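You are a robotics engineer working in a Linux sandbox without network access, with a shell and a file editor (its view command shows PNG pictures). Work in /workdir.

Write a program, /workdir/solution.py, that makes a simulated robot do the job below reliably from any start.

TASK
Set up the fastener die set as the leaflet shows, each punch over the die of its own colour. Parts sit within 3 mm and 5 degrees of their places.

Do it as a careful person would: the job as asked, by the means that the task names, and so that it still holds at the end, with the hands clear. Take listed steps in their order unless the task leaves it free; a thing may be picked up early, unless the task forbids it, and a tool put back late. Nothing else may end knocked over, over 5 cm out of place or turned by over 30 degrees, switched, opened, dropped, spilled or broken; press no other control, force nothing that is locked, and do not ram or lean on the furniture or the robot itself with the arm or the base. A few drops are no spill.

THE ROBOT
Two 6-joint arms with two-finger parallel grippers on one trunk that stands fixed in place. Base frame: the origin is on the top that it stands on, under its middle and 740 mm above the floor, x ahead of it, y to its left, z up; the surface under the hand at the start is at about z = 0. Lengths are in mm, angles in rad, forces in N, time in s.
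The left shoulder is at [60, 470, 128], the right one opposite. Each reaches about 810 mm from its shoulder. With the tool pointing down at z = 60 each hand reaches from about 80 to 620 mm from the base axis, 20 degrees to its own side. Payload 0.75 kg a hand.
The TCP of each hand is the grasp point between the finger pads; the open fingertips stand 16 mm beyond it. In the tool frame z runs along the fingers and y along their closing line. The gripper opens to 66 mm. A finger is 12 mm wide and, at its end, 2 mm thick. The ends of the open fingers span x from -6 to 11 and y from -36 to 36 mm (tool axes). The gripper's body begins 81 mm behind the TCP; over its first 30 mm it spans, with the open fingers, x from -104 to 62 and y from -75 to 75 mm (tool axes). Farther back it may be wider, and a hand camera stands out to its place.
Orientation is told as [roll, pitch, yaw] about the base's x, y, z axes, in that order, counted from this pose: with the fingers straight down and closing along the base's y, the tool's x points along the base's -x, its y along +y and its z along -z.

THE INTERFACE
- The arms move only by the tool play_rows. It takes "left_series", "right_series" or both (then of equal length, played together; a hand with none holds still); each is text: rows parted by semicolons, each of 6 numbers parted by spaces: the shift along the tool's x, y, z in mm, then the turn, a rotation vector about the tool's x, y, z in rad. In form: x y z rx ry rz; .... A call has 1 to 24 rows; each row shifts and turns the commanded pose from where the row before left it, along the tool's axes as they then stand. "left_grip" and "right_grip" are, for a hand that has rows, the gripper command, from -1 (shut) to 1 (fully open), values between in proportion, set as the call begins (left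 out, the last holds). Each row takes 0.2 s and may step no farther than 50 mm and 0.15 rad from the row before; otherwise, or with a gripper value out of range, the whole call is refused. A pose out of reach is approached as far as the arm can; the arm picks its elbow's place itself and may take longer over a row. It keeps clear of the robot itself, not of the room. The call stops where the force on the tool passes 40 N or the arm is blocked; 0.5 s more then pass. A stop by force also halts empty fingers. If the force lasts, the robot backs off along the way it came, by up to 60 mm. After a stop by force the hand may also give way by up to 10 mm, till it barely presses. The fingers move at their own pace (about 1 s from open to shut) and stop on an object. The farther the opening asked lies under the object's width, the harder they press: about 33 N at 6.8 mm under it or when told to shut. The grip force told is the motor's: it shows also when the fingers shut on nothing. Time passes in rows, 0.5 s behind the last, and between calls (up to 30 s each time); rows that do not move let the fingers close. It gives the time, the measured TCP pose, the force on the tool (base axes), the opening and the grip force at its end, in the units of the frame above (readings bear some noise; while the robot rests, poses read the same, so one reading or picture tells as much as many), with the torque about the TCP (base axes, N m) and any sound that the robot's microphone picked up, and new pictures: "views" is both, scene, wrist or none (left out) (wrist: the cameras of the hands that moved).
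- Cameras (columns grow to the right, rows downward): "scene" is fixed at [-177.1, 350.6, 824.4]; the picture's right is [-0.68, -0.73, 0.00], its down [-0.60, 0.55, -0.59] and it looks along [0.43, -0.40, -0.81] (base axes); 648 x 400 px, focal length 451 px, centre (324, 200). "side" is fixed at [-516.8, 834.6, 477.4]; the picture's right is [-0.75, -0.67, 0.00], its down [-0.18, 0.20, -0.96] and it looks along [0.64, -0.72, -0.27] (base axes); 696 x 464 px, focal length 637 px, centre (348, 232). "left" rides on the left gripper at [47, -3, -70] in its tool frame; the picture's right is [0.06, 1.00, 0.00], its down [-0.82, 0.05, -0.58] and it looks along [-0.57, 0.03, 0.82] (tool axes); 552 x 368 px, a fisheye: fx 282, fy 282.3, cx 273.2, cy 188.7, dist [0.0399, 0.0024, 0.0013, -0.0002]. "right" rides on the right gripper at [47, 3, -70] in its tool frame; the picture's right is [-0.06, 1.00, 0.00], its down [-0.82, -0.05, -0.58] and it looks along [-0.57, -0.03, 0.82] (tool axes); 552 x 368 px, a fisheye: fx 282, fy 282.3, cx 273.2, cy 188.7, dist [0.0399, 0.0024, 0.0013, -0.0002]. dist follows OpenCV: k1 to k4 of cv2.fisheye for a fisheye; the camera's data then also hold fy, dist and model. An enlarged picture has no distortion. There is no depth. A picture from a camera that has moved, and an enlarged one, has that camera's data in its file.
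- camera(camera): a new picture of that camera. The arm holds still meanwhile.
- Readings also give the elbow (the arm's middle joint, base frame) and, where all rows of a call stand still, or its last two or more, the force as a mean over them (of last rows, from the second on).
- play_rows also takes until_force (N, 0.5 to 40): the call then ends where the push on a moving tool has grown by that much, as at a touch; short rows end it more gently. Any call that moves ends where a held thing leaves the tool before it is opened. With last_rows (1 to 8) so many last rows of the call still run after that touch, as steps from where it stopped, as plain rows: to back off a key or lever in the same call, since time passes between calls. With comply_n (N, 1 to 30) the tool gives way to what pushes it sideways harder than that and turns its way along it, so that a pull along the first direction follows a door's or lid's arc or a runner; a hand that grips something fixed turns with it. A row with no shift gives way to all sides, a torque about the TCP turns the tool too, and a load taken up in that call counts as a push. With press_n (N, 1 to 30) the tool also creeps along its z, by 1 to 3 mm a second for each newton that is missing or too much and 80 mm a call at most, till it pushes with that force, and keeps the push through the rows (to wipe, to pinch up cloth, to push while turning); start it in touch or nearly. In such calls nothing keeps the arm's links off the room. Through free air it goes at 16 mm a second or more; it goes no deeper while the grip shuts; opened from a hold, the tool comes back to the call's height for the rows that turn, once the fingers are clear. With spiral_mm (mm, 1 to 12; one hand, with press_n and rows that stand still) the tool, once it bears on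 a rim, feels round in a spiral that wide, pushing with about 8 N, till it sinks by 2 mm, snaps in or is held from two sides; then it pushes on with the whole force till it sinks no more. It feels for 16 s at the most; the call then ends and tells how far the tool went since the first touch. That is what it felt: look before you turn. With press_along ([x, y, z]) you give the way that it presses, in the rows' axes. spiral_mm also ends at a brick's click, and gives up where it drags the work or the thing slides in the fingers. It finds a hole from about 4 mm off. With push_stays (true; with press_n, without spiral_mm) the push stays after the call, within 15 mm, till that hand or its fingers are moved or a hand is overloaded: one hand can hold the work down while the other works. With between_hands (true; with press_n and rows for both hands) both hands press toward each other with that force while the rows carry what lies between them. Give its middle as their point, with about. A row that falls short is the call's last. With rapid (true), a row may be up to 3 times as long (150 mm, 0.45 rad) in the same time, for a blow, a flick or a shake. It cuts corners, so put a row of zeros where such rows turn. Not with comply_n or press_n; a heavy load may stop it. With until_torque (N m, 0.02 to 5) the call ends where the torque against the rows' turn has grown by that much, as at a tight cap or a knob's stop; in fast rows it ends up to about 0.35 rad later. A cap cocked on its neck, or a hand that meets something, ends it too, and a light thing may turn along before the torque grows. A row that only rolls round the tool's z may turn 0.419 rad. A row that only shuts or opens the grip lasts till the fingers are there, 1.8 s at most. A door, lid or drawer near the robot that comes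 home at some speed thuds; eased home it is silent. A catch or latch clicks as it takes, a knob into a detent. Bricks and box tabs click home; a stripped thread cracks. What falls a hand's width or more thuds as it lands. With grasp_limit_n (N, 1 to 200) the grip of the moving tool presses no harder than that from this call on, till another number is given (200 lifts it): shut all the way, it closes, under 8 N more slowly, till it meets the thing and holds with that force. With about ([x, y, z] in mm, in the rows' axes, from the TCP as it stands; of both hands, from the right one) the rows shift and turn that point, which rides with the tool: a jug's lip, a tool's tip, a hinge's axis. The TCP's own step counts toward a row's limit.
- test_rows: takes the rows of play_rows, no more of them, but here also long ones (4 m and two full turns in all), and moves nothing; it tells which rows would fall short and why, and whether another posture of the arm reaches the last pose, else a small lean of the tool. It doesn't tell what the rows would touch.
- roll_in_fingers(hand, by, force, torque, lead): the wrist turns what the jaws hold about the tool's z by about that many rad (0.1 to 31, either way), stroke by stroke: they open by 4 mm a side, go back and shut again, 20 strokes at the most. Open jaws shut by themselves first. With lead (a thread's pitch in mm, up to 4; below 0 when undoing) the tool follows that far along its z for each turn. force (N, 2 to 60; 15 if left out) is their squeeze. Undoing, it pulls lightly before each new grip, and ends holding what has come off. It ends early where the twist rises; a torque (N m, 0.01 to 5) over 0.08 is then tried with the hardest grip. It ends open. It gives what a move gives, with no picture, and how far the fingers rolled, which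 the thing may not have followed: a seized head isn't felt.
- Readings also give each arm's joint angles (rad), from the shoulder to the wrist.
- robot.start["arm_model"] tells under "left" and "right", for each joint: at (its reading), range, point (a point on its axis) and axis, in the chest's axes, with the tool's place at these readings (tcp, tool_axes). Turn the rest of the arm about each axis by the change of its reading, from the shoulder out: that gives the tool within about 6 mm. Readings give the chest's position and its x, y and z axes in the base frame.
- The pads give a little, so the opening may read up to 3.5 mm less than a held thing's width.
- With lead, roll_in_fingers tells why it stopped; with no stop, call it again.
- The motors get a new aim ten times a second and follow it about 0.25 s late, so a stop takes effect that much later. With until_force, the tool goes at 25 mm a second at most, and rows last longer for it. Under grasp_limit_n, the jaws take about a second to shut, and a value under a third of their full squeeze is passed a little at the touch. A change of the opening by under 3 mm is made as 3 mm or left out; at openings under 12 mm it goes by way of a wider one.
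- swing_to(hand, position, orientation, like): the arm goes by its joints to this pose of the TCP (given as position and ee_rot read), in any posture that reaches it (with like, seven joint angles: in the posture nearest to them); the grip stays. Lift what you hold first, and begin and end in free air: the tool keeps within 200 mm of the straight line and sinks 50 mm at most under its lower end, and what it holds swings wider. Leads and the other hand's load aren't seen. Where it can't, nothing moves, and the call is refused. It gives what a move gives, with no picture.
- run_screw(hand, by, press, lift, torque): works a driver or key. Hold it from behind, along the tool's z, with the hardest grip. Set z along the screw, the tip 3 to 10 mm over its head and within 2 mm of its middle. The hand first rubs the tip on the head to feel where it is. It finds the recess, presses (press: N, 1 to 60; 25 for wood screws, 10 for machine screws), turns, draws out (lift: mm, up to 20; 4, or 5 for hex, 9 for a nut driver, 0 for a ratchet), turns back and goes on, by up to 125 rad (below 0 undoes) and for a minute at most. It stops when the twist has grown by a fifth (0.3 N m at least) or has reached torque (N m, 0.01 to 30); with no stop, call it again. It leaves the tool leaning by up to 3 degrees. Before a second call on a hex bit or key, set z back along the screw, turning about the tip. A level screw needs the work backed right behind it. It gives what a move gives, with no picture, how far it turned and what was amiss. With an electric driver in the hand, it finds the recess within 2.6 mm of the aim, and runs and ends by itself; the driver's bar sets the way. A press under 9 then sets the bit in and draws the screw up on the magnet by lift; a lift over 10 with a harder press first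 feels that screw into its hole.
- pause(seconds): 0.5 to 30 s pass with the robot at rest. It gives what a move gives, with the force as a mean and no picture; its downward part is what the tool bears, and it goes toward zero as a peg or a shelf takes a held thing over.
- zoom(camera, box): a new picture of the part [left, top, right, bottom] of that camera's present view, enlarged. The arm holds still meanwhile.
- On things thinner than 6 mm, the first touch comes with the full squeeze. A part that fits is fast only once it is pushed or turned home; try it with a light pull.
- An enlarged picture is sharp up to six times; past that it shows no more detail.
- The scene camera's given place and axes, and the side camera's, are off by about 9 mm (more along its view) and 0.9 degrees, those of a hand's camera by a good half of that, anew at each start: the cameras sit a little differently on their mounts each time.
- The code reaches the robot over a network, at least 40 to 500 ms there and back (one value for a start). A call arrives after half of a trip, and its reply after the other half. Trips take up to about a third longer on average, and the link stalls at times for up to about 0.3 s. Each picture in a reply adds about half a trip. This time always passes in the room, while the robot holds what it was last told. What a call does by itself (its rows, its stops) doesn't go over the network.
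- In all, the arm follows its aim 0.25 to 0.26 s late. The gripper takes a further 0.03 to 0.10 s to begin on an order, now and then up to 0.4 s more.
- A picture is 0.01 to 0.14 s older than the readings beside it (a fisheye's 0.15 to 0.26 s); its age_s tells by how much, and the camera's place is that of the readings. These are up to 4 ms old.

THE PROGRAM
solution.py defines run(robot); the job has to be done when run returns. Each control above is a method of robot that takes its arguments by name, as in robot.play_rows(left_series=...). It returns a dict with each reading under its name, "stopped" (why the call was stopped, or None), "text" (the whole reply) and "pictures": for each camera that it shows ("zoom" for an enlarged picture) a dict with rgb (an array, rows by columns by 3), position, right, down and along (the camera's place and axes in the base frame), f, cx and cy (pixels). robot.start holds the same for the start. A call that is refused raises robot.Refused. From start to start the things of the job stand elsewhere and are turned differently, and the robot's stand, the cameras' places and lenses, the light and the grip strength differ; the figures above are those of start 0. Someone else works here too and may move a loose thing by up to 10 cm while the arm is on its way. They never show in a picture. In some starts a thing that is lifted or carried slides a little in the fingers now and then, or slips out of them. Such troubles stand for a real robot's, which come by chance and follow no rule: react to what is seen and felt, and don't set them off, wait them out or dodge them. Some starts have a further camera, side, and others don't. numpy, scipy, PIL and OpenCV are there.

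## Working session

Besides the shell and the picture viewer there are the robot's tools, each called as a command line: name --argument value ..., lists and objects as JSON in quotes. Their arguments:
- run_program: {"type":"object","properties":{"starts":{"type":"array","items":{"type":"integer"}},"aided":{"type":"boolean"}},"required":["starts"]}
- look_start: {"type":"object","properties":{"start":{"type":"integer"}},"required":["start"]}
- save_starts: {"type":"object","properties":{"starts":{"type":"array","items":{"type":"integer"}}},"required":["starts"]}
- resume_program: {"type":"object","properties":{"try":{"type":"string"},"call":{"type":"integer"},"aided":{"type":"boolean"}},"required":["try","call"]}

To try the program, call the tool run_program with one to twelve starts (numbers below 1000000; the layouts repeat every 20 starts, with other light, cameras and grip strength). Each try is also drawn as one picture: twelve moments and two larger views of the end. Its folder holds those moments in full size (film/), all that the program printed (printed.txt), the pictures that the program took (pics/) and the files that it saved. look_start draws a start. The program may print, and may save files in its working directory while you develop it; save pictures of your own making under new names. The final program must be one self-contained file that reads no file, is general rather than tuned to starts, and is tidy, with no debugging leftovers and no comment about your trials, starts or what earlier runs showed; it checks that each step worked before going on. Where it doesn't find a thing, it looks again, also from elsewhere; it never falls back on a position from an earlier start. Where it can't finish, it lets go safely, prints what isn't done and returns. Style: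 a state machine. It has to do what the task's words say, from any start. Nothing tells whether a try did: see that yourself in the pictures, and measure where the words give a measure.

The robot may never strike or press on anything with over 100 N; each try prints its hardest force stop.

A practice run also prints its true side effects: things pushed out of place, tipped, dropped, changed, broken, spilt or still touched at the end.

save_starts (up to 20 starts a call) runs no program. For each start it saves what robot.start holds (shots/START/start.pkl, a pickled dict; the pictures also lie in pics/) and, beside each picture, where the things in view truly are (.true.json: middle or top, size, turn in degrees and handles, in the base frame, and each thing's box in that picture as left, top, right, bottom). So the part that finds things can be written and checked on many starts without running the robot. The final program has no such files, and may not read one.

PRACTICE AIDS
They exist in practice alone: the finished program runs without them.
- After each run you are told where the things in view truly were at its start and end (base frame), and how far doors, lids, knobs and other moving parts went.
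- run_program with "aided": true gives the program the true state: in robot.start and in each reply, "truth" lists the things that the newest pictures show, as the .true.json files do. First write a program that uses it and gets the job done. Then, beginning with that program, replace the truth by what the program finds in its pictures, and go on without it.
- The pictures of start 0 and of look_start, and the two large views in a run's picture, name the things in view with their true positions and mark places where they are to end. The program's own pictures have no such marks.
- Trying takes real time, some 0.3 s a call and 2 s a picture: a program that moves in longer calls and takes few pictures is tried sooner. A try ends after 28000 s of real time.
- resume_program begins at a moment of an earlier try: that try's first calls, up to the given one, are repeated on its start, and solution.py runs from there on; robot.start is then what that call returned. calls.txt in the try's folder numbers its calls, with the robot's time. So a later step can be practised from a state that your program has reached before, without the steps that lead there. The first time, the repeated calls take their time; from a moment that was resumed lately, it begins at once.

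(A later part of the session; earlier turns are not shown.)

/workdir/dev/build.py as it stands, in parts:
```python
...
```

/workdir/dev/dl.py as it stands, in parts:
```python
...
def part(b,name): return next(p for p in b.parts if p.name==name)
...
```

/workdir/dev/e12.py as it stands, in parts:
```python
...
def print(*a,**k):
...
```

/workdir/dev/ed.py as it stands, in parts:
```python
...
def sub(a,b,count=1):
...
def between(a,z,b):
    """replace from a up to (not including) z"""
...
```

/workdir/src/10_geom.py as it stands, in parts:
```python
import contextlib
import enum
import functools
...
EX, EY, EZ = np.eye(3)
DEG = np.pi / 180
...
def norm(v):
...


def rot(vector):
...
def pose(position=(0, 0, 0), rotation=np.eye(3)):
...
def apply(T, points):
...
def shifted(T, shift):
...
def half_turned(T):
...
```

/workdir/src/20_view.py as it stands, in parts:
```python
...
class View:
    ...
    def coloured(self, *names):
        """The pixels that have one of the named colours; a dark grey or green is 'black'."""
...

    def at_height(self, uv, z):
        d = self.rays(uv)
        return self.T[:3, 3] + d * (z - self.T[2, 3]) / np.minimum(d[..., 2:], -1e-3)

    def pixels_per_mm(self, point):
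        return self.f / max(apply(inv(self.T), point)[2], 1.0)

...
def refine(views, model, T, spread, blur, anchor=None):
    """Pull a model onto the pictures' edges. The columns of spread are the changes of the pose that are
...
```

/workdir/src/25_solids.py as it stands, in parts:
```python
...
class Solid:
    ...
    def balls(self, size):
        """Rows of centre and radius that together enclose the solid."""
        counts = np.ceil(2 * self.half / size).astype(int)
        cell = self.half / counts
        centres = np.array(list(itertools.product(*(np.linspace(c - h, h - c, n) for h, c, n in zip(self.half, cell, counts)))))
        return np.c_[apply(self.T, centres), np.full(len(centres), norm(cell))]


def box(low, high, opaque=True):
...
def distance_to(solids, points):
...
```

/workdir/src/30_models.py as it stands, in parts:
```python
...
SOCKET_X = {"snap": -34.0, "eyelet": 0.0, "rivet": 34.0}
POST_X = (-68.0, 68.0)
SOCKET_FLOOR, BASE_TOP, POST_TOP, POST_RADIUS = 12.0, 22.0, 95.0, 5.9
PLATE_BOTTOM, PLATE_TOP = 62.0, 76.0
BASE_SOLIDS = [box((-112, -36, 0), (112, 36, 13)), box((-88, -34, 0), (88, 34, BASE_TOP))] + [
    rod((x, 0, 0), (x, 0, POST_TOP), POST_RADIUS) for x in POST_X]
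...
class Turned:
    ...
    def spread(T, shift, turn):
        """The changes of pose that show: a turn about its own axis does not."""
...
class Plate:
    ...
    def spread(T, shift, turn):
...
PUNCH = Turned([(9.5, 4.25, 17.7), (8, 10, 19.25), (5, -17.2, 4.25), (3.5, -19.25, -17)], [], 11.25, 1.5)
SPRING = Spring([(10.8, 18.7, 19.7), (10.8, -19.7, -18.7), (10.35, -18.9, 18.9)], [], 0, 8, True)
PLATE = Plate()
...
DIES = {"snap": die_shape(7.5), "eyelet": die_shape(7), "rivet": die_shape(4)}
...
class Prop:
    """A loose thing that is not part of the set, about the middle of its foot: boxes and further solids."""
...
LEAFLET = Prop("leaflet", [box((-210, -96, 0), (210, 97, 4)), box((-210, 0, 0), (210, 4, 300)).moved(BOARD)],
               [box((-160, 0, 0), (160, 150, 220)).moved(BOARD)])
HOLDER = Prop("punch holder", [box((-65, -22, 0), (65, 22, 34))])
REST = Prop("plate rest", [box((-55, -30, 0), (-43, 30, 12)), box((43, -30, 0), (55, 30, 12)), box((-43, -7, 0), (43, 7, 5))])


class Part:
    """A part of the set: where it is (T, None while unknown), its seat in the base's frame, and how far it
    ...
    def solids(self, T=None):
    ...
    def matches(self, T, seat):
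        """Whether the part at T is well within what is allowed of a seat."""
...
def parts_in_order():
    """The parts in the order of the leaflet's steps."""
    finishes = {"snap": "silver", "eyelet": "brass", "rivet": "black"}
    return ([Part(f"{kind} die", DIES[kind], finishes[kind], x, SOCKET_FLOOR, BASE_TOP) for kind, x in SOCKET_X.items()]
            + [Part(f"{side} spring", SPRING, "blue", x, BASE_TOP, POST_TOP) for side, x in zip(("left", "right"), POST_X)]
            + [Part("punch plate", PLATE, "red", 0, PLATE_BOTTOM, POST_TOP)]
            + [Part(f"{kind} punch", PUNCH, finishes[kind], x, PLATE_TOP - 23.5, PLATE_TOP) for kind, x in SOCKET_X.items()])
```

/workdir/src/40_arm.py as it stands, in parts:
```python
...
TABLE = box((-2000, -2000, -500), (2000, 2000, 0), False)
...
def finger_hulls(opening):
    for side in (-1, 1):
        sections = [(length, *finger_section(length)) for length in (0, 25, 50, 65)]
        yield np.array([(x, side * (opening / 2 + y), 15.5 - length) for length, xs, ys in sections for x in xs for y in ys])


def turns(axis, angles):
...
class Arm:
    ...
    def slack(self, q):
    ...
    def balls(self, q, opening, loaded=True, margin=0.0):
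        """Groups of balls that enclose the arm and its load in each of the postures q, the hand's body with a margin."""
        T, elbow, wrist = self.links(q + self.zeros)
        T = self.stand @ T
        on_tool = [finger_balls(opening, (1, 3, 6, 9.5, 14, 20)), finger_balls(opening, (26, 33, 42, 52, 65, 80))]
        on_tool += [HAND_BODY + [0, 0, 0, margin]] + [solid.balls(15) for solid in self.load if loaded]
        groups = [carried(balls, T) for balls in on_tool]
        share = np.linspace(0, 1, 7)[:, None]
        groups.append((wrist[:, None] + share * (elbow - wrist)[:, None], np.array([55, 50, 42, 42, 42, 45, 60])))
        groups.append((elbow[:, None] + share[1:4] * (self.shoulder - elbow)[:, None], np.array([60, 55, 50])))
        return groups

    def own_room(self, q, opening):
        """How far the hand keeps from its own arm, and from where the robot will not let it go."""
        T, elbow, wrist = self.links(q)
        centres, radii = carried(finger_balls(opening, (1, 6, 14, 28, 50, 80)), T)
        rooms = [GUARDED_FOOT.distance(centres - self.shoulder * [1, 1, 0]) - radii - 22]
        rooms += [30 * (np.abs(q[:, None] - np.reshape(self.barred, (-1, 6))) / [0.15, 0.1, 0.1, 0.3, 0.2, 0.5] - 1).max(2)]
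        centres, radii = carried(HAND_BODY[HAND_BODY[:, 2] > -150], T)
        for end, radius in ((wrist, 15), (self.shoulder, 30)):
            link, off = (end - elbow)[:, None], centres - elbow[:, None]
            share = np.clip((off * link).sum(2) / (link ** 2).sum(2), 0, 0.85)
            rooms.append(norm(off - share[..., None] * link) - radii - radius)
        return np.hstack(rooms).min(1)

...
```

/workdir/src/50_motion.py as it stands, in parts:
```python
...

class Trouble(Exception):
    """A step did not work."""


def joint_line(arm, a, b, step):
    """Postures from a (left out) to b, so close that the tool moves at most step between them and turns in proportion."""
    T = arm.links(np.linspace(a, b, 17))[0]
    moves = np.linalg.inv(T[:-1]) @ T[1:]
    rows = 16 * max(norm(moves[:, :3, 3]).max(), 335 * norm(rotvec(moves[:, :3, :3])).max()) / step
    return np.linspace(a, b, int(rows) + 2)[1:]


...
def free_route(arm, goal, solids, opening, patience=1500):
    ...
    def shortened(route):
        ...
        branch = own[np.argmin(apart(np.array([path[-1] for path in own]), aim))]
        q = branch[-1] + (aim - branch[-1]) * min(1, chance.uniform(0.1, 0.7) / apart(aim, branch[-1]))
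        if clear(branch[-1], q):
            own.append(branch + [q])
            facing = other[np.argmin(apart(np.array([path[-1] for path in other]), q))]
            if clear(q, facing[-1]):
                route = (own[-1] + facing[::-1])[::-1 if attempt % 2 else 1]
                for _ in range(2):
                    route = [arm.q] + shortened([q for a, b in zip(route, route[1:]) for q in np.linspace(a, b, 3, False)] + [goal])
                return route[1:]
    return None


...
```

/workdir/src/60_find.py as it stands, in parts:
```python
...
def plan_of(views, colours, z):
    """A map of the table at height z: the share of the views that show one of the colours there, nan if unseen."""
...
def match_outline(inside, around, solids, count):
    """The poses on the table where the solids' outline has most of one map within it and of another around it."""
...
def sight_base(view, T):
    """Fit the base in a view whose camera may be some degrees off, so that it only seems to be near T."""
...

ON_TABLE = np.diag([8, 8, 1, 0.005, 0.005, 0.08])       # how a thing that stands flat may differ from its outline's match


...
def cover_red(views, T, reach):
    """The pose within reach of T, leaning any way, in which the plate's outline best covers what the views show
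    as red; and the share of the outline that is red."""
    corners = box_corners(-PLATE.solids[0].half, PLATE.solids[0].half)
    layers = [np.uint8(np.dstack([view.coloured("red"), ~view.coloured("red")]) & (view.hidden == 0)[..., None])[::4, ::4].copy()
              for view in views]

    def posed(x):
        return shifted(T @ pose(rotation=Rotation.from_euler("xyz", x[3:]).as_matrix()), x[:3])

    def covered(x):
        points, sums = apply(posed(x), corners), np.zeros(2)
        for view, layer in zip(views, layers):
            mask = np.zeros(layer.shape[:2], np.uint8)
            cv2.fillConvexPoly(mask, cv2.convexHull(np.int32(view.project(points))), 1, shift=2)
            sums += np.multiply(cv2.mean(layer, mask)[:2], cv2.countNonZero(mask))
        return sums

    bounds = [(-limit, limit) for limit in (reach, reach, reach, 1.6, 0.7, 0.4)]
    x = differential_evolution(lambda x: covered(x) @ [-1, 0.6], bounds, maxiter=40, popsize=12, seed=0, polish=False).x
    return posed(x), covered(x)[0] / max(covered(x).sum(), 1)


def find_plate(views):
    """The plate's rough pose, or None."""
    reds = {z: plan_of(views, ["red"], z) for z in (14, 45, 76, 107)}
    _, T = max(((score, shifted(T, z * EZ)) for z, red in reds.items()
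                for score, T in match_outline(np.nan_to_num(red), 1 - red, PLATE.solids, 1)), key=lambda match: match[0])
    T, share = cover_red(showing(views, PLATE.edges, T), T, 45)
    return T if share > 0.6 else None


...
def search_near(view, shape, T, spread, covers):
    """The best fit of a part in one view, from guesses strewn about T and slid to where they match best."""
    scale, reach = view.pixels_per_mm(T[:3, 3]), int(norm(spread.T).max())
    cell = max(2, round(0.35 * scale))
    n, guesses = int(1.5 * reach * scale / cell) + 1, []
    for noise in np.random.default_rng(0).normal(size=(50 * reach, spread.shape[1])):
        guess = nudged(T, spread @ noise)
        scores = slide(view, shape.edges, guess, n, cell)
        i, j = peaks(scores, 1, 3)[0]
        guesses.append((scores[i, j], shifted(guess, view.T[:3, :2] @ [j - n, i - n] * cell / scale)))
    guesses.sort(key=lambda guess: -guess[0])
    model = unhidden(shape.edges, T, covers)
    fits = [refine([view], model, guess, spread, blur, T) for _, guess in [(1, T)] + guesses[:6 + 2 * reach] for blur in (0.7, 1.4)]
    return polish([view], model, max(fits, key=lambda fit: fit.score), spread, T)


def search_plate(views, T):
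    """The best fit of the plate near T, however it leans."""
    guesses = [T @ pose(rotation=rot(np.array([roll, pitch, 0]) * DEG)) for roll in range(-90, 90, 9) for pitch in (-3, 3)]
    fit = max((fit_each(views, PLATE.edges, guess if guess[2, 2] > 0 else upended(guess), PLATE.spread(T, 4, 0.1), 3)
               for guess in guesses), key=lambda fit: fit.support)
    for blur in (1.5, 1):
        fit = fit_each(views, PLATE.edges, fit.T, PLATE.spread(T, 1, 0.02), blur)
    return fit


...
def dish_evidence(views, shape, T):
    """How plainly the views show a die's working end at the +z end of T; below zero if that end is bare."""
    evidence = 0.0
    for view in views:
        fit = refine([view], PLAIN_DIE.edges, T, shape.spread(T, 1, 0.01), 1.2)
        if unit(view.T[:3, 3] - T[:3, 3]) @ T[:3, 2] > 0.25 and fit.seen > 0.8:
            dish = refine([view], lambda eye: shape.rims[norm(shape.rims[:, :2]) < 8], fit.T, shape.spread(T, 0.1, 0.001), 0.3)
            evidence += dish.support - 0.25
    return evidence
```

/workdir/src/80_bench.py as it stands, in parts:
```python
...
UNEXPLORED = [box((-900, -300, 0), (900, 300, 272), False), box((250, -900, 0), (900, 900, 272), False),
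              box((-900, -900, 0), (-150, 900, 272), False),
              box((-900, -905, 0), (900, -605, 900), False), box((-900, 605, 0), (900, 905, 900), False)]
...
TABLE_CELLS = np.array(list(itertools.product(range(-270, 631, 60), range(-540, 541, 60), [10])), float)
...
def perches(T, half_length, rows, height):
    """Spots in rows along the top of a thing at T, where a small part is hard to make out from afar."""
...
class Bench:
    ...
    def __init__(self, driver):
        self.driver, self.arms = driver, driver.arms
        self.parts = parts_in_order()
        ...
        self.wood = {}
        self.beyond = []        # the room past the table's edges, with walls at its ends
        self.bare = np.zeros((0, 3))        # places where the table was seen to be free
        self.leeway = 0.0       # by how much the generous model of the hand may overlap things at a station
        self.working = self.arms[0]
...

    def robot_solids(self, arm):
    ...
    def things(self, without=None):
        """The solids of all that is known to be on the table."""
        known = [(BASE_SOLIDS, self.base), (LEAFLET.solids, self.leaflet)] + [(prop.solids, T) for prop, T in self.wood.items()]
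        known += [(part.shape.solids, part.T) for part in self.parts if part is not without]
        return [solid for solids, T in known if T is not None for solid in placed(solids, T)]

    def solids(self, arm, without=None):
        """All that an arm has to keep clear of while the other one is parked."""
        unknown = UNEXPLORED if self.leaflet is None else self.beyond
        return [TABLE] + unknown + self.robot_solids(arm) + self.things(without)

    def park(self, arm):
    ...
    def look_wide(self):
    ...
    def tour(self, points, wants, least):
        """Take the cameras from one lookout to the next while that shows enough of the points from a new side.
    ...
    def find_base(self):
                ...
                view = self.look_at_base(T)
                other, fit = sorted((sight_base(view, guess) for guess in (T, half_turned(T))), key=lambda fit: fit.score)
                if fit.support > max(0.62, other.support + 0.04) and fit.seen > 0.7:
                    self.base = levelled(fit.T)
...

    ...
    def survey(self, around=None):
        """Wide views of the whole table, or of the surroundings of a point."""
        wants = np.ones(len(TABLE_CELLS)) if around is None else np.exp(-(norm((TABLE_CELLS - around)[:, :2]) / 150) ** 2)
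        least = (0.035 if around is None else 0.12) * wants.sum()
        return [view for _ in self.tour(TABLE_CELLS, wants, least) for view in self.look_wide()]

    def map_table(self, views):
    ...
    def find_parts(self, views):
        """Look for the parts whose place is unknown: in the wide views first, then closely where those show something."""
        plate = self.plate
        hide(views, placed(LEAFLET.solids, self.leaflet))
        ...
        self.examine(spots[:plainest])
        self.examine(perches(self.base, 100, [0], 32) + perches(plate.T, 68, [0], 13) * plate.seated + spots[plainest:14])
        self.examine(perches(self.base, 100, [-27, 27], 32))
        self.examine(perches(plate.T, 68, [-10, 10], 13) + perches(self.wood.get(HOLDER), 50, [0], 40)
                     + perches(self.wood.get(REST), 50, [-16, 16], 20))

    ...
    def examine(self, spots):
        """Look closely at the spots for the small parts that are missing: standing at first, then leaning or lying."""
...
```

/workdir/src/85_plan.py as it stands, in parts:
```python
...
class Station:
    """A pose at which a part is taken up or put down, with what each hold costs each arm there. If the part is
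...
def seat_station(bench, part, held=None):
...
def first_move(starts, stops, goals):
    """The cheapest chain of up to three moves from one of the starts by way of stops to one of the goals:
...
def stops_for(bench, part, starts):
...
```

```bash
cd /workdir && cat src/85_plan.py src/90_job.py
```

```text
# ---------------------------------------------------------------- choosing how to hold and move a part

LIFT = 45.0         # how far the hand rises over a place where it takes or leaves a part
HOVER = 25.0        # how far a part waits over the mouth of its seat
GAPS = (16.0, 10.0, 6.0)        # how much wider than a part the fingers may open
STOP_COST = 3.0     # of putting a part down on the way, to take it up anew


@functools.cache
def holds_of(shape, edging):
    """Poses of the tool in a part's frame: closing along y, and tilted about y by any angle. With edging, tilted
    fingers hold the part so much nearer to their edge, and reach less far past it."""
    holds = []
    for roll, tilt in itertools.product(shape.rolls, np.arange(-180, 180, 5) * DEG):
        R = rot(roll * EX) @ rot(tilt * EY) @ TOOL_DOWN
        height = shape.grip_z + shape.grip_shift * np.cos(tilt) + abs(roll) * shape.width / 2
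        holds.append(pose(height * EZ - R @ (PAD + edging * np.sin(2 * tilt) * EX), R))
    return np.array(holds)


def squared(held):
    """A part's pose in the tool's frame, once the pads have pressed it square and to the middle."""
    return pose(held[:3, 3] * [1, 0, 1], turn_onto(held[:3, 1], EY) @ held[:3, :3])


def way_up(arm, T):
    """The direction in which the hand leaves a part at T: up between the fingers, and off the arm's foot if that is near."""
    outward, across = (T[..., :3, 3] - arm.shoulder) * [1, 1, 0], T[..., :3, 1]
    way = EZ + 0.5 * unit(outward) * (norm(outward) < 140)[..., None]
    return unit(way - across * (across * way).sum(-1, keepdims=True))


class Grasp:
    """An arm at a part: the part's pose T, the tool's pose in the part's frame, the fingers' opening around it,
    and the straight way up from there."""

    def __init__(self, arm, T, hold, opening, rise):
        self.arm, self.T, self.hold, self.opening = arm, T, hold, opening
        self.up, self.rise = way_up(arm, T), rise

    def tool(self, height=0.0):
        return shifted(self.T @ self.hold, height * self.up)


class Station:
    """A pose at which a part is taken up or put down, with what each hold costs each arm there. If the part is
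    in the working hand already, at the pose held, only that hold counts and less room to spare will do."""

    def __init__(self, bench, part, T, held=None, rise=LIFT, care=1.0):
        self.shape, self.T, self.rise, self.care = part.shape, T, rise, care
        if held is None:
            self.holds, arms = holds_of(part.shape, 0 if part.shape is PLATE else bench.leeway), bench.arms
        else:
            self.holds, arms = inv(held)[None], [bench.working]
        self.costs = {arm: self.weigh(arm, bench.solids(arm, part), held is None, bench.leeway / care) for arm in arms}
        self.least = np.array([costs.min((1, 2)) for costs in self.costs.values()])

    def effort(self, arm, tools, q):
        """Low where the hand is upright, its camera sees the part aslant and the joints are far from their ends.
        A nearly straight elbow or wrist makes fine moves unsteady."""
        lean = np.arccos(np.clip(-tools[:, 2, 2], -1, 1))
        aslant = np.arccos(np.abs(unit((tools @ arm.mount)[:, :3, 3] - self.T[:3, 3]) @ self.T[:3, 2]).clip(0, 1))
        unsteady = 3 * np.maximum(1.2 - q[0, :, 2], 0) + np.maximum(0.6 - q[0, :, 4], 0)
        unclear = 2 * np.maximum(aslant - 0.9, 0) + 0.3 * np.exp(-20 * aslant ** 2) * (self.shape is not PLATE)
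        return np.where(lean < 1.35, 0.6 * lean ** 2, np.inf) + 4 * np.abs(tools[:, 2, 1]) + self.care * (unsteady + unclear) + (
            0.05 / np.maximum(arm.slack(q).min(0) + 0.01, 0.01) + 0.03 * np.abs(q[0, :, 3:6:2]).sum(1))

    def weigh(self, arm, solids, spare, leeway):
        """The cost of each hold, turn of the part and gap."""
        parts = np.tile(self.T @ self.shape.turns, (len(self.holds), 1, 1))
        tools = np.tile(parts @ np.repeat(self.holds, len(self.shape.turns), 0), (3, 1, 1, 1))
        tools[..., :3, 3] += np.array([0, 0.4, 1])[:, None, None] * self.rise * way_up(arm, parts)
        q = arm.joints_for(tools)
        effort = self.effort(arm, tools[0], q)
        costs = np.full((len(parts), len(GAPS)), np.inf)
        left = np.nonzero((arm.slack(q).min(0) > 0.05 * spare) & np.isfinite(effort) & (np.abs(parts[:, 2, 1]) < 0.55)
                          & (np.abs(q[2] - q[0]).max(1) < 0.8))[0]
        room = np.full((len(left), len(solids) + 1), 15.0)
        allowed = np.r_[[leeway] * len(solids), leeway / 5] + (0 if spare else 1)
        for k, gap in reversed(list(enumerate(GAPS + (-2.0,)))):
            for level in q:
                clear = arm.room(level[left], solids, self.shape.width + gap, False, 0 if spare else -4)
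                room = np.minimum(room, clear + allowed)
            left, room = left[room.min(1) > 0.3], room[room.min(1) > 0.3]
            if gap > 0:
                costs[left, k] = effort[left] + 0.25 * k ** 2 + (2 + self.care) * norm(1 / (room + 0.5) - 1 / 15.5)
        return costs.reshape(len(self.holds), -1, len(GAPS))

    def grasp(self, arm, hold):
        turn, gap = np.unravel_index(self.costs[arm][hold].argmin(), self.costs[arm].shape[1:])
        return Grasp(arm, self.T @ self.shape.turns[turn], self.holds[hold], self.shape.width + GAPS[gap], self.rise)


def seat_station(bench, part, held=None):
    return Station(bench, part, bench.seat_of(part), held, part.depth + HOVER, 4.0)


def free_places(bench, part, near, arms):
    """A few free places on the table that one of the arms reaches, spread out from a point."""
    places = bench.bare[distance_to(bench.things(part) + TRUNK, bench.bare) > (110 if part.shape is PLATE else 55)]
    reach = np.array([norm(places - arm.shoulder * [1, 1, 0]) for arm in arms])
    order = np.argsort(norm(places - near) + reach.max(0))
    chosen = []
    for place in places[order[((reach > 230) & (reach < 560)).any(0)[order]]]:
        if len(chosen) < 6 and all(norm(place - other) > 90 for other in chosen):
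            chosen.append(place)
    return chosen


def table_stations(bench, part, places, lying, held=None):
    """Stations where the part stands at these places, and if need be also lies there."""
    if part.shape is PLATE:
        poses = [pose(place + 7 * EZ, rot(yaw * DEG * EZ)) for place in places for yaw in (0, 45, 90, 135)]
    else:
        axes = [EZ] + [heading(yaw * DEG) for yaw in range(0, 360, 60) if lying]
        poses = [resting(part.shape, pose(place, turn_onto(EZ, axis))) for place in places for axis in axes]
    return [Station(bench, part, T, held) for T in poses]


def refuge(bench, part, held):
    """A station on the table for the part in the hand, or None: standing, lying, or else leaning as it is held."""
    places = free_places(bench, part, bench.working.tool[:3, 3], [bench.working])
    stations = table_stations(bench, part, places, True, held)
    for place, yaw in itertools.product(places, range(0, 360, 60)):
        T = pose(place + 19 * EZ, rot(yaw * DEG * EZ) @ TOOL_DOWN) @ held
        stations.append(Station(bench, part, max(T, resting(part.shape, T), key=lambda T: T[2, 3]), held))
    liking = lambda up: 3 * (up > 0.99) - 9 * (0.15 < abs(up) < 0.99)
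    return min((station for station in stations if np.isfinite(station.least.min())),
               key=lambda station: station.least.min() - liking(station.T[2, 2]), default=None)


def first_move(starts, stops, goals):
    """The cheapest chain of up to three moves from one of the starts by way of stops to one of the goals:
    its cost, and the grasp and the station with which its first move begins and ends."""
    onward = {goal: 0.0 for goal in goals}
    for _ in range(2):
        onward.update({stop: min(STOP_COST + (stop.least + other.least).min() + cost for other, cost in onward.items())
                       for stop in stops})
    cost, start, end = min((((start.least + end.least).min() + onward[end], start, end) for start in starts for end in onward),
                           key=lambda chain: chain[0], default=(np.inf, None, None))
    if not np.isfinite(cost):
        return np.inf, None, None
    arm, hold = np.unravel_index((start.least + end.least).argmin(), start.least.shape)
    return cost, start.grasp(list(start.costs)[arm], hold), end


def pick_stations(bench, part):
    ways = [part.T, upended(part.T)] if part.shape.reversible else [part.T]
    on_post = distance_to(part.solids(), apply(bench.base, [(x, 0, z) for x in POST_X for z in range(25, 96, 5)])).min() < 0
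    rise = max(LIFT, on_post * (POST_TOP + HOVER + part.shape.half_height - part.T[2, 3]))
    return [Station(bench, part, T, rise=rise) for T in ways if T[2, 2] > -0.5 or len(ways) == 1]


def stops_for(bench, part, starts):
    places = free_places(bench, part, bench.base[:3, 3], bench.arms)
    return table_stations(bench, part, places, max(start.T[2, 2] for start in starts) < 0.9)


def plan_seating(bench, part):
    """The first move toward a part's seat, (grasp, station), where no station stands for the seat itself.
    The part goes by way of the table if it had better be turned over or change hands."""
    starts, seat = pick_stations(bench, part), seat_station(bench, part)
    cost, grasp, end = first_move(starts, [], [seat])
    if cost > STOP_COST + seat.least.min() + min(start.least.min() for start in starts):
        cost, grasp, end = first_move(starts, stops_for(bench, part, starts), [seat])
    return grasp, None if end is seat else end


def plan_clearing(bench, part):
    """A move that takes a part out of the way, to a place from where it is easy to seat."""
    starts, seat = pick_stations(bench, part), seat_station(bench, part)
    moves = [(first_move(starts, [], [stop]), min((stop.least + seat.least).min(), 9)) for stop in stops_for(bench, part, starts)]
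    return min(moves, key=lambda move: move[0][0] + move[1])[0][1:] if moves else (None, None)


# ---------------------------------------------------------------- the job, as a state machine

State = enum.Enum("State", "FIND_BASE CALIBRATE SURVEY FIND_PARTS CHOOSE APPROACH GRASP CARRY INSERT "
                           "SET_DOWN RELEASE VERIFY RECOVER FINISH DONE")
MOST_SETBACKS = 30
MOST_MOVES = 40


class Job:
    """Each state has a method of its name, which does that step, checks it and returns the next state.
    A step that did not work raises Trouble and leads to RECOVER."""

    def __init__(self, robot):
        self.driver = Driver(robot)
        self.bench = Bench(self.driver)
        self.views = []         # the latest wide views of the table
        self.lost_at = None     # where to search first for a part that has gone
        self.part = None        # the part that is being moved
        self.take = self.leave = None       # the grasps at which it is taken up and put down
        self.stop = None        # the station on the table that it goes to, or None for its seat
        self.held = None        # its pose in the tool's frame while it is in the hand
        self.verified = 0       # how many parts were seated at the last check of the whole set
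        self.setbacks = self.moves = self.searches = self.tries = 0

    def run(self, state=State.FIND_BASE):
        while state is not State.DONE:
            try:
                state = getattr(self, state.name.lower())()
            except Trouble as trouble:
                print(f"{state.name}: {trouble}")
                self.setbacks += 1
                state = State.RECOVER if self.setbacks < MOST_SETBACKS + 4 * self.holding() else State.FINISH

    # -------- getting to know the table

    def find_base(self):
        for _ in range(3):
            self.bench.find_base()
            if self.bench.base is not None:
                return State.CALIBRATE
        print("The die base was not found.")
        return State.FINISH

    def calibrate(self):
        """Done from high up at first, and from closer by once the leaflet's place is known."""
        bench = self.bench
        for arm in sorted(bench.arms, key=lambda arm: arm is not bench.working):
            bench.calibrate(arm, 5 if bench.leaflet is None else 8)
            if len(bench.calibration.sightings[arm]) < 3:
                raise Trouble(f"the {arm.name} hand's camera has not seen the base well enough")
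        for view in self.views:
            view.T = view.arm.tool_at(view.q) @ view.arm.mount
        return State.SURVEY if bench.leaflet is None else State.FIND_PARTS

    def survey(self):
        bench, first = self.bench, self.bench.leaflet is None
        around, self.lost_at = self.lost_at, None
        self.views = bench.survey(around)
        if around is None:
            self.searches += 1
            bench.map_table(self.views)
            for part in bench.parts:
                if not part.seated:
                    part.T = None
        return State.CALIBRATE if first else State.FIND_PARTS

    def find_parts(self):
        views, self.views = self.views, []
        self.bench.find_parts(views)
        if all(part.T is not None for part in self.bench.parts):
            self.searches = 0
            return State.CHOOSE
        return State.SURVEY if self.searches < 3 else State.CHOOSE

    # -------- moving one part

    def choose(self):
        """The next part of the leaflet's steps, or before it one that is in the way."""
        bench = self.bench
        due = next((part for part in bench.parts if not part.seated), None)
        if (due is None or due.shape is PLATE) and self.verified < sum(part.seated for part in bench.parts):
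            return State.VERIFY
        self.moves += 1
        if due is None or due.T is None or self.moves > MOST_MOVES or self.setbacks >= MOST_SETBACKS:
            return State.FINISH
        loose = [part for part in bench.parts if not part.seated and part.T is not None and part is not due]
        hindering = [part for part in loose if WORK_ZONE.moved(bench.base).distance(part.T[:3, 3]) < 4]
        if not hindering:
            self.part, (self.take, self.stop) = due, plan_seating(bench, due)
            if self.take is not None:
                return State.APPROACH
            nearness = lambda part: distance_to(part.solids(), np.array([due.T, bench.seat_of(due)])[:, :3, 3]).min()
            hindering = sorted((part for part in loose if nearness(part) < 80), key=nearness)
        for part in hindering:
            self.part, (self.take, self.stop) = part, plan_clearing(bench, part)
            if self.take is not None:
                return State.APPROACH
        print(f"No way was found to bring the {due.name} to its seat.")
        bench.leeway += 2
        self.lost_at, due.T = due.T[:3, 3], None
        return State.SURVEY if bench.leeway < 9 else State.FINISH

    def approach(self):
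        bench, part, take = self.bench, self.part, self.take
        bench.go(take.arm, take.arm.joints_for(take.tool(take.rise)), take.opening, LOWEST_AIR)
        T = bench.sight_resting(part, take.T)
        if T is None:
            raise Trouble(f"the {part.name} is not where it was")
        moved = differs(take.T, T, 5)
        part.T = take.T = T
        return State.CHOOSE if moved else State.GRASP

    def grasp(self):
        driver, part, take, arm = self.driver, self.part, self.take, self.take.arm
        driver.straight(arm, take.tool(24), 7)
        driver.settle(arm, take.tool(24), 0.12 * (take.opening - part.shape.width), 3)
        driver.straight(arm, take.tool(), 4)
        driver.settle(arm, take.tool(), 1.0, 1.2)
        if norm(change_to(arm.tool, take.tool())[:3]) > 3 + self.bench.leeway:
            raise Trouble(f"the fingers did not get around the {part.name}")
        driver.grip(arm, 0)
        self.held, self.tries = squared(inv(arm.tool) @ take.T), 0
        if not self.holding():
            self.held = None
            raise Trouble(f"the fingers did not close on the {part.name}")
        part.T, arm.load = None, part.solids(self.held)
        driver.straight(arm, shifted(arm.tool, take.rise * take.up), 6)
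        return State.CARRY

    def holding(self):
        return self.held is not None and -5 < self.take.arm.opening - self.part.shape.width < 3

    def look_in_hand(self):
        """Bring the held part's pose up to date; tell whether it has slid."""
        arm, before = self.take.arm, self.held
        self.driver.rest()
        if not self.holding():
            raise Trouble(f"the {self.part.name} has slipped out of the fingers")
        spreads = [np.kron(np.eye(2), arm.tool[:3, :3]) * [shift, 0.8, shift, 0.015, turn, 0.015]
                   for shift, turn in ((1.2, 0.04), (5, 0.25), (8, 0.7))]
        fit = self.bench.sight(self.part, arm.tool @ before, spreads)
        if fit.support > 0.52:
            self.held = inv(arm.tool) @ fit.T
            arm.load = self.part.solids(self.held)
        return differs(before, self.held, 3)

    def carry(self):
        """Bring the part over its place, by the hold that the hand turns out to have."""
        bench, part, arm = self.bench, self.part, self.take.arm
        self.look_in_hand()
        station = seat_station(bench, part, self.held) if self.stop is None else Station(bench, part, self.stop.T, self.held)
        if self.tries > 3 or self.setbacks > MOST_SETBACKS or not np.isfinite(station.least.min()):
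            station = self.stop = refuge(bench, part, self.held)
            if station is None:
                raise Trouble(f"there is no place to put the {part.name} down")
        station.costs[arm] += self.tries * bench.chance.random(station.costs[arm].shape)     # try again another way
        self.leave = station.grasp(arm, 0)
        bench.go(arm, arm.joints_for(self.leave.tool(self.leave.rise)), None, LOWEST_AIR)
        if self.look_in_hand() and self.tries < 6:
            self.tries += 1
            return State.CARRY
        return State.INSERT if self.stop is None else State.SET_DOWN

    def aim_at(self, T):
        """Have the grasp at the goal put the part at T, turned about its axis as it is held now."""
        now = self.take.arm.tool @ self.held
        if self.part.shape is PLATE:
            self.leave.T = T if T[:3, 0] @ now[:3, 0] > 0 else half_turned(T)
        else:
            self.leave.T = pose(T[:3, 3], turn_onto(now[:3, 2], T[:3, 2]) @ now[:3, :3])
        self.leave.hold = inv(self.held)

    def insert(self):
        driver, part, leave, arm = self.driver, self.part, self.leave, self.take.arm
        driver.straight(arm, leave.tool(part.depth + 8), 5)
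        self.aim_at(self.bench.sight_seat(part))
        self.look_in_hand()
        self.aim_at(leave.T)
        driver.settle(arm, leave.tool(part.depth + 3), 0.5, 1.3)
        pressed = False
        for height in [*np.arange(part.depth - 5.5, 3, -14), -1]:
            short = driver.sink(arm, leave.tool(height))
            pressed |= arm.force[2] > 13
            if short > 3.5 and self.tries >= 2:
                driver.feel_for_hole(arm)
                short, pressed = driver.sink(arm, leave.tool(height)), True
            if short > 3.5:
                raise Trouble(f"the {part.name} did not slide into its seat")
        if pressed and self.look_in_hand():
            raise Trouble(f"the {part.name} was pushed aside in the fingers")
        return State.RELEASE

    def set_down(self):
        driver, leave, arm = self.driver, self.leave, self.take.arm
        self.aim_at(self.stop.T)
        driver.straight(arm, leave.tool(6), 7)
        driver.settle(arm, leave.tool(5), 1.2, 1.5)
        if driver.sink(arm, leave.tool(-1)) > 4.5 + 2 * self.tries:
            raise Trouble(f"the {self.part.name} did not get down to the table")
        return State.RELEASE

    def release(self):
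        part, leave, arm = self.part, self.leave, self.take.arm
        self.held, arm.load = None, []
        self.driver.grip(arm, leave.opening)
        self.driver.straight(arm, leave.tool(leave.rise), 6)
        T = self.bench.sight_resting(part, leave.T)
        if T is None:
            raise Trouble(f"the {part.name} did not stay where it was put")
        part.T, part.seated = T, self.stop is None and part.matches(T, leave.T)
        self.part, self.bench.leeway = None, 0.0
        return State.CHOOSE

    # -------- checking, recovering and ending

    def verify(self):
        """Look over all that is seated, before the plate covers it and at the end."""
        astray = self.bench.astray()
        self.verified = sum(part.seated for part in self.bench.parts) - len(astray)
        for part in astray:
            print(f"The {part.name} is not in its seat any more.")
            part.T, part.seated, self.lost_at = None, False, self.bench.base[:3, 3]
        return State.SURVEY if astray else State.CHOOSE

    def recover(self):
        bench, arm = self.bench, self.bench.working
        self.driver.rest()
        self.driver.anchor(arm)
        self.tries += 1
        if self.part is not None and not self.holding():
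            self.lost_at = arm.tool[:3, 3]
            self.driver.grip(arm, max(arm.opening, self.part.shape.width + GAPS[-1]))
            self.part.T, self.part, self.held, arm.load = None, None, None, []
        if arm.tool[2, 3] < 150:
            self.driver.straight(arm, shifted(arm.tool, min(150 - arm.tool[2, 3], 90) * EZ), 6, free=False)
        if self.held is not None:
            return State.CARRY
        return State.FIND_BASE if bench.base is None else State.CALIBRATE if bench.leaflet is None else State.SURVEY

    def finish(self):
        try:
            if self.held is not None:
                self.driver.touch_down(self.take.arm)
                self.driver.grip(self.take.arm, self.take.opening)
                self.held, self.take.arm.load = None, []
                self.driver.straight(self.take.arm, shifted(self.take.arm.tool, LIFT * EZ), 6)
            for arm in sorted(self.bench.arms, key=lambda arm: arm is not self.bench.working):
                self.bench.park(arm)
        except Trouble as trouble:
            print(f"FINISH: {trouble}")
        undone = [part.name for part in self.bench.parts if not part.seated]
        print("Not in place: " + ", ".join(undone) + "." if undone else "The die set is set up.")
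        return State.DONE


def run(robot):
    Job(robot).run()
```

```bash
cd /workdir && cp -r src bak/src_022 && cat > tmp/tidy.py <<'EOF'
exec(open('/workdir/dev/ed.py').read())
sub('''import contextlib
import enum''','''"""Sets up the fastener die set in the leaflet's order: three dies, two springs, the punch plate, three punches.

The hand cameras find the fixed die base, calibrate both arms against it and map the table. Each part is then
sighted again just before it is grasped, measured in the fingers, lowered into its seat and looked at once more.
The state machine that does this is the class Job, at the end. Lengths are in mm, angles in rad, and a pose is
a 4 x 4 matrix.
"""

import contextlib
import enum''')
between('''    def at_height(self, uv, z):''','''    def pixels_per_mm''','')
sub('''        centres = np.array(list(itertools.product(*(np.linspace(c - h, h - c, n) for h, c, n in zip(self.half, cell, counts)))))
''','''        centres = list(itertools.product(*map(np.linspace, cell - self.half, self.half - cell, counts)))
''')
sub('''REST = Prop("plate rest", [box((-55, -30, 0), (-43, 30, 12)), box((43, -30, 0), (55, 30, 12)), box((-43, -7, 0), (43, 7, 5))])
''','''REST = Prop("plate rest", [box((-55, -30, 0), (-43, 30, 12)), box((43, -30, 0), (55, 30, 12)),
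                           box((-43, -7, 0), (43, 7, 5))])
''')
between('''    finishes = {"snap": "silver", "eyelet": "brass", "rivet": "black"}''',None,'''    kinds = list(zip(SOCKET_X, ("silver", "brass", "black"), SOCKET_X.values()))
    sides = zip(("left", "right"), POST_X)
    return ([Part(f"{kind} die", DIES[kind], finish, x, SOCKET_FLOOR, BASE_TOP) for kind, finish, x in kinds]
            + [Part(f"{side} spring", SPRING, "blue", x, BASE_TOP, POST_TOP) for side, x in sides]
            + [Part("punch plate", PLATE, "red", 0, PLATE_BOTTOM, POST_TOP)]
            + [Part(f"{kind} punch", PUNCH, finish, x, PLATE_TOP - 23.5, PLATE_TOP) for kind, finish, x in kinds])


''')
sub('''        yield np.array([(x, side * (opening / 2 + y), 15.5 - length) for length, xs, ys in sections for x in xs for y in ys])
''','''        yield np.array([(x, side * (opening / 2 + y), 15.5 - length)
                        for length, xs, ys in sections for x in xs for y in ys])
''')
sub('''        """Groups of balls that enclose the arm and its load in each of the postures q, the hand's body with a margin."""
''','''        """Groups of balls around the arm and its load in each of the postures q; the hand's body gets a margin."""
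''')
sub('''        rooms += [30 * (np.abs(q[:, None] - np.reshape(self.barred, (-1, 6))) / [0.15, 0.1, 0.1, 0.3, 0.2, 0.5] - 1).max(2)]
''','''        off_barred = np.abs(q[:, None] - np.reshape(self.barred, (-1, 6))) / [0.15, 0.1, 0.1, 0.3, 0.2, 0.5]
        rooms.append(30 * (off_barred.max(2) - 1))
''')
sub('''    """Postures from a (left out) to b, so close that the tool moves at most step between them and turns in proportion."""
''','''    """Postures from a (left out) to b, between which the tool moves at most step, and turns in proportion."""
''')
sub('''                    route = [arm.q] + shortened([q for a, b in zip(route, route[1:]) for q in np.linspace(a, b, 3, False)] + [goal])
''','''                    finer = [q for a, b in zip(route, route[1:]) for q in np.linspace(a, b, 3, endpoint=False)]
                    route = [arm.q] + shortened(finer + [goal])
''')
sub('''ON_TABLE = np.diag([8, 8, 1, 0.005, 0.005, 0.08])       # how a thing that stands flat may differ from its outline's match
''','''ON_TABLE = np.diag([8, 8, 1, 0.005, 0.005, 0.08])       # how a flat thing may differ from its outline's match
''')
sub('''    layers = [np.uint8(np.dstack([view.coloured("red"), ~view.coloured("red")]) & (view.hidden == 0)[..., None])[::4, ::4].copy()
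              for view in views]
''','''    reds = [(view.coloured("red")[::4, ::4], view.hidden[::4, ::4] == 0) for view in views]
    layers = [np.uint8(np.dstack([red & seen, ~red & seen])) for red, seen in reds]
''')
sub('''    reds = {z: plan_of(views, ["red"], z) for z in (14, 45, 76, 107)}
    _, T = max(((score, shifted(T, z * EZ)) for z, red in reds.items()
                for score, T in match_outline(np.nan_to_num(red), 1 - red, PLATE.solids, 1)), key=lambda match: match[0])
''','''    matches = []
    for z in (14, 45, 76, 107):
        red = plan_of(views, ["red"], z)
        score, T = match_outline(np.nan_to_num(red), 1 - red, PLATE.solids, 1)[0]
        matches.append((score, shifted(T, z * EZ)))
    _, T = max(matches, key=lambda match: match[0])
''')
sub('''    fits = [refine([view], model, guess, spread, blur, T) for _, guess in [(1, T)] + guesses[:6 + 2 * reach] for blur in (0.7, 1.4)]
''','''    starts = [T] + [guess for _, guess in guesses[:6 + 2 * reach]]
    fits = [refine([view], model, start, spread, blur, T) for start in starts for blur in (0.7, 1.4)]
''')
sub('''    guesses = [T @ pose(rotation=rot(np.array([roll, pitch, 0]) * DEG)) for roll in range(-90, 90, 9) for pitch in (-3, 3)]
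''','''    guesses = [T @ pose(rotation=rot((roll * EX + pitch * EY) * DEG))
               for roll in range(-90, 90, 9) for pitch in (-3, 3)]
''')
sub('''    evidence = 0.0
    for view in views:
''','''    evidence, rim = 0.0, shape.rims[norm(shape.rims[:, :2]) < 8]
    for view in views:
''')
sub('''            dish = refine([view], lambda eye: shape.rims[norm(shape.rims[:, :2]) < 8], fit.T, shape.spread(T, 0.1, 0.001), 0.3)
            evidence += dish.support - 0.25
''','''            evidence += refine([view], lambda eye: rim, fit.T, shape.spread(T, 0.1, 0.001), 0.3).support - 0.25
''')
sub('''        known = [(BASE_SOLIDS, self.base), (LEAFLET.solids, self.leaflet)] + [(prop.solids, T) for prop, T in self.wood.items()]
''','''        known = [(BASE_SOLIDS, self.base), (LEAFLET.solids, self.leaflet)]
        known += [(prop.solids, T) for prop, T in self.wood.items()]
''')
sub('''                other, fit = sorted((sight_base(view, guess) for guess in (T, half_turned(T))), key=lambda fit: fit.score)
''','''                other, fit = sorted((sight_base(view, T), sight_base(view, half_turned(T))), key=lambda fit: fit.score)
''')
sub('''        wants = np.ones(len(TABLE_CELLS)) if around is None else np.exp(-(norm((TABLE_CELLS - around)[:, :2]) / 150) ** 2)
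        least = (0.035 if around is None else 0.12) * wants.sum()
        return [view for _ in self.tour(TABLE_CELLS, wants, least) for view in self.look_wide()]
''','''        wants, share = np.ones(len(TABLE_CELLS)), 0.035
        if around is not None:
            wants, share = np.exp(-(norm((TABLE_CELLS - around)[:, :2]) / 150) ** 2), 0.12
        return [view for _ in self.tour(TABLE_CELLS, wants, share * wants.sum()) for view in self.look_wide()]
''')
sub('''        """Look for the parts whose place is unknown: in the wide views first, then closely where those show something."""
''','''        """Look for the parts whose place is unknown: in the wide views, then closely where those show something."""
''')
sub('''        self.examine(perches(self.base, 100, [0], 32) + perches(plate.T, 68, [0], 13) * plate.seated + spots[plainest:14])
''','''        self.examine(perches(self.base, 100, [0], 32) + perches(plate.T, 68, [0], 13) * plate.seated
                     + spots[plainest:14])
''')
sub('''    """The direction in which the hand leaves a part at T: up between the fingers, and off the arm's foot if that is near."""
''','''    """The direction in which the hand leaves a part at T: up between the fingers, and off the arm's own foot."""
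''')
sub('''        return np.where(lean < 1.35, 0.6 * lean ** 2, np.inf) + 4 * np.abs(tools[:, 2, 1]) + self.care * (unsteady + unclear) + (
            0.05 / np.maximum(arm.slack(q).min(0) + 0.01, 0.01) + 0.03 * np.abs(q[0, :, 3:6:2]).sum(1))
''','''        askew = np.where(lean < 1.35, 0.6 * lean ** 2, np.inf) + 4 * np.abs(tools[:, 2, 1])
        strained = 0.05 / np.maximum(arm.slack(q).min(0) + 0.01, 0.01) + 0.03 * np.abs(q[0, :, 3:6:2]).sum(1)
        return askew + strained + self.care * (unsteady + unclear)
''')
sub('''    cost, start, end = min((((start.least + end.least).min() + onward[end], start, end) for start in starts for end in onward),
                           key=lambda chain: chain[0], default=(np.inf, None, None))
''','''    chains = [((start.least + end.least).min() + onward[end], start, end) for start in starts for end in onward]
    cost, start, end = min(chains, key=lambda chain: chain[0], default=(np.inf, None, None))
''')
sub('''    on_post = distance_to(part.solids(), apply(bench.base, [(x, 0, z) for x in POST_X for z in range(25, 96, 5)])).min() < 0
''','''    posts = apply(bench.base, [(x, 0, z) for x in POST_X for z in range(25, 96, 5)])
    on_post = distance_to(part.solids(), posts).min() < 0
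''')
sub('''    moves = [(first_move(starts, [], [stop]), min((stop.least + seat.least).min(), 9)) for stop in stops_for(bench, part, starts)]
''','''    moves = [(first_move(starts, [], [stop]), min((stop.least + seat.least).min(), 9))
             for stop in stops_for(bench, part, starts)]
''')
sub('''        station = seat_station(bench, part, self.held) if self.stop is None else Station(bench, part, self.stop.T, self.held)
''','''        station = Station(bench, part, self.stop.T, self.held) if self.stop else seat_station(bench, part, self.held)
''')
sub('''class Trouble(Exception):
    """A step did not work."""

''','''class Trouble(Exception):
    """A step did not work."""


SETBACKS = (Trouble, ValueError)        # a fit to pictures that show too little ends in a ValueError

''')
sub('''            except Trouble as trouble:
                print(f"{state.name}: {trouble}")''','''            except SETBACKS as trouble:
                print(f"{state.name}: {trouble}")''')
sub('''        except Trouble as trouble:
            print(f"FINISH: {trouble}")''','''        except SETBACKS as trouble:
            print(f"FINISH: {trouble}")''')
EOF
python tmp/tidy.py && awk 'length>120 {print FILENAME":"FNR": "$0}' src/*.py; python dev/build.py && tail -c 300 src/30_models.py | cat -A | tail -5; cat dev/e9.py; cat dev/e12.py; cat tmp/sum.sh; cat dev/log.py
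```

```text
            + [Part(f"{side} spring", SPRING, "blue", x, BASE_TOP, POST_TOP) for side, x in sides]$
            + [Part("punch plate", PLATE, "red", 0, PLATE_BOTTOM, POST_TOP)]$
            + [Part(f"{kind} punch", PUNCH, finish, x, PLATE_TOP - 23.5, PLATE_TOP) for kind, finish, x in kinds])$
$
$
def _d(c): return (np.asarray(c)*[1,1,1,57.3,57.3,57.3]).round(1)
def _wrap(cls,name,after,before=None):
    f=getattr(cls,name)
    def g(self,*a,**k):
        if before: before(self,*a,**k)
        r=f(self,*a,**k); after(r,self,*a,**k); return r
    setattr(cls,name,g)
def _t():
    return next(d['t'] for n,k,d in LOG[0].log[::-1] if 't' in d)
def _snap(job):
    b=job.bench
    EXTRA.setdefault('snaps',[]).append(dict(call=len(LOG[0].log)-1,state=TAG[0],x=None if b.calibration is None else b.calibration.x.copy(),base=b.base,leaflet=b.leaflet,wood={p.name:T for p,T in b.wood.items()},beyond=[(s.T,s.half) for s in b.beyond],bare=b.bare,
        parts=[(p.T,p.seated) for p in b.parts],part=job.part and job.part.name,held=job.held,q=[a.q.copy() for a in b.arms],working=b.working.name))
for _s in State:
    if _s is not State.DONE:
        def _b(self,_s=_s):
            TAG[0]=_s.name.lower(); _snap(self); say('==',_s.name,self.part.name if self.part else '','t=%d cpu=%d'%(_t(),time.process_time()))
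        _wrap(Job,_s.name.lower(),lambda *a:None,_b)
_wrap(Bench,'sight',lambda r,s,part,T,*a,**k:say('  sight',part.name,'v%d'%(len(VIEWS)-1),'sup %.2f seen %.2f'%(r.support,r.seen),_d(change_to(T,r.T))))
_wrap(Bench,'sight_seat',lambda r,s,part,*a,**k:say('  seat','v%d'%(len(VIEWS)-1),_d(change_to(s.base@part.seat,r))))
_wrap(Bench,'find_parts',lambda r,s,*a,**k:say('  found',*['%s %s %d'%(p.name,p.T[:3,3].round(),57.3*angle(p.T[:3,2],EZ)) if p.T is not None else p.name+' MISSING' for p in s.parts if not p.seated],[p.name for p in s.wood]))
_wrap(Driver,'settle',lambda r,s,arm,T,*a,**k:say('  settle',_d(change_to(T,arm.tool)),'F',arm.force))
_wrap(Driver,'straight',lambda r,s,arm,T,*a,**k:say('  straight z=%.1f'%T[2,3],_d(change_to(T,arm.tool)),'F',arm.force))
_wrap(Driver,'grip',lambda r,s,arm,o,*a,**k:say('  grip',o,arm.opening))
def _ch(r,job):
    if r is State.APPROACH:
        g=job.take; say('  plan',job.part.name,g.arm.name,'beta %d'%np.degrees(np.arctan2(-g.hold[0,2],-g.hold[2,2])),'open',g.opening,'stop',None if job.stop is None else job.stop.T[:3,3].round())
_wrap(Job,'choose',_ch)
_print=print
def print(*a,**k):
    _print(*a,**k)
    if 'file' not in k: say('!!',*a)
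run=logged(run)
_fo=finish_of
def finish_of(views,solids):
    r=_fo(views,solids); t=np.vstack([v.tones[np.any([v.hull_mask(s.hull()) for s in solids],axis=0)&(v.hidden==0)]-v.table_tones for v in views]).mean(0)
    say('  finish',r,len(solids),solids[0].T[:3,3].round(),t); return r
_rc=recognise
def recognise(views,spot,parts,axes):
    r=_rc(views,spot,parts,axes); say('  recog',[v.index for v in views],spot.round(),len(axes),(round(float(r[0]),2),r[1] and r[1].name)); return r
import os,re
_rng=np.random.default_rng(int(re.findall(r'\d+','0'+os.getcwd())[-1]))
_plan={p.name:_rng.choice([.8,.9,1.0]) for p in parts_in_order() if _rng.random()<(1 if p.shape is PLATE else .4 if p.shape is PUNCH else .2)}
_JOB=[None]
_wrap(Job,'carry',lambda *a:None,lambda job:_JOB.__setitem__(0,job))
_follow=Driver.follow
def _f2(self,arm,way,opening=None,free=True):
    job=_JOB[0]
    if TAG[0]=='carry' and job.stop is None and job.part.name in _plan and arm is job.take.arm:
        f=_plan.pop(job.part.name); P=arm.tool_at(np.vstack([arm.q,way]))[:,:3,3]; s=np.cumsum(norm(np.diff(P,axis=0)))
        _follow(self,arm,way[:1+np.argmin(abs(s-f*s[-1]))],opening,free)
        self.grip(arm,job.part.shape.width+8); self.grip(arm,0)
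        say('!! CHAOS',job.part.name,f,apply(inv(job.bench.base),arm.tool[:3,3]).round()); raise Trouble('x')
    return _follow(self,arm,way,opening,free)
Driver.follow=_f2
def print(*a,**k):
    if 'file' in k: _print(*a,**k)
    else: say('!!',*a)
for r in "$@"; do echo "# $r inserts $(grep -c '== INSERT' $r/say.txt) $(tail -2 $r/say.txt | grep -o 'cpu=[0-9]*')"; grep '!!' $r/say.txt | grep -v "is set up" | cut -c1-110 | head -8; done
import pickle,time,traceback
np.set_printoptions(precision=2,suppress=True,linewidth=200)
class Logged:
    def __init__(s,r):
        s.r=r; s.start=r.start; s.Refused=r.Refused; s.log=[('start',{},s.strip(r.start))]; s.truth={}; s.note(r.start)
    def note(s,r):
        for t in r.get('truth') or []: s.truth[t['name']]=t
    def strip(s,r):
        d=dict(r); d['pictures']={k:{a:b for a,b in v.items() if a!='rgb'} for k,v in (r.get('pictures') or {}).items()}; return d
    def __getattr__(s,name):
        def f(**k):
            t=time.time(); r=getattr(s.r,name)(**k); d=s.strip(r); d['wall']=time.time()-t; d['cpu']=time.process_time(); s.log.append((name,k,d)); s.note(r); return r
        return f
LOG=[]
def say(*a):
    with open('say.txt','a') as f: print(len(LOG[0].log)-1 if LOG else '',*a,file=f)
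VIEWS=[]
_look=Bench.look
def _look2(self,points):
    v=_look(self,points); arm=v.arm; VIEWS.append(dict(arm=arm.name,q=v.q,T=v.T.copy(),opening=arm.opening,hidden=cv2.imencode('.png',v.hidden)[1],call=len(LOG[0].log)-1,tag=TAG[0])); v.index=len(VIEWS)-1; return v
Bench.look=_look2
cv2.setNumThreads(1)
_learn=Bench.learn
def _learn2(self,view,fit):
    say('learn',view.arm.name,view.T[:3,3].round(),'sup %.2f seen %.2f'%(fit.support,fit.seen),change_to(self.base,fit.T)*[1,1,1,57,57,57]); _learn(self,view,fit)
    EXTRA['cal']=(self.calibration.x.copy(),self.base.copy())
Bench.learn=_learn2
TAG=['']
EXTRA={}
def logged(main):
    def run(robot):
        r=Logged(robot); LOG.append(r)
        try: main(r)
        except Exception: say(traceback.format_exc()); print('CRASH',traceback.format_exc()[-150:])
        finally:
            pickle.dump(r.log,open('log.pkl','wb')); pickle.dump((VIEWS,EXTRA),open('views.pkl','wb'))
    return run
```

```bash
cd /workdir && cat > tmp/tidy2.py <<'EOF'
exec(open('/workdir/dev/ed.py').read())
sub('''        self.beyond = []        # the room past the table's edges, with walls at its ends
''','''        self.beyond = UNEXPLORED        # room to keep out of; later only what lies past the table's edges
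''')
sub('''        unknown = UNEXPLORED if self.leaflet is None else self.beyond
        return [TABLE] + unknown + self.robot_solids(arm) + self.things(without)
''','''        return [TABLE] + self.beyond + self.robot_solids(arm) + self.things(without)
''')
EOF
python tmp/tidy2.py && python dev/build.py dev/log.py dev/e9.py; df -h /workdir | tail -1; du -sh runs
```

```text
/dev/vda        252G  5.9G   76G   8% /
4.5G	runs
```

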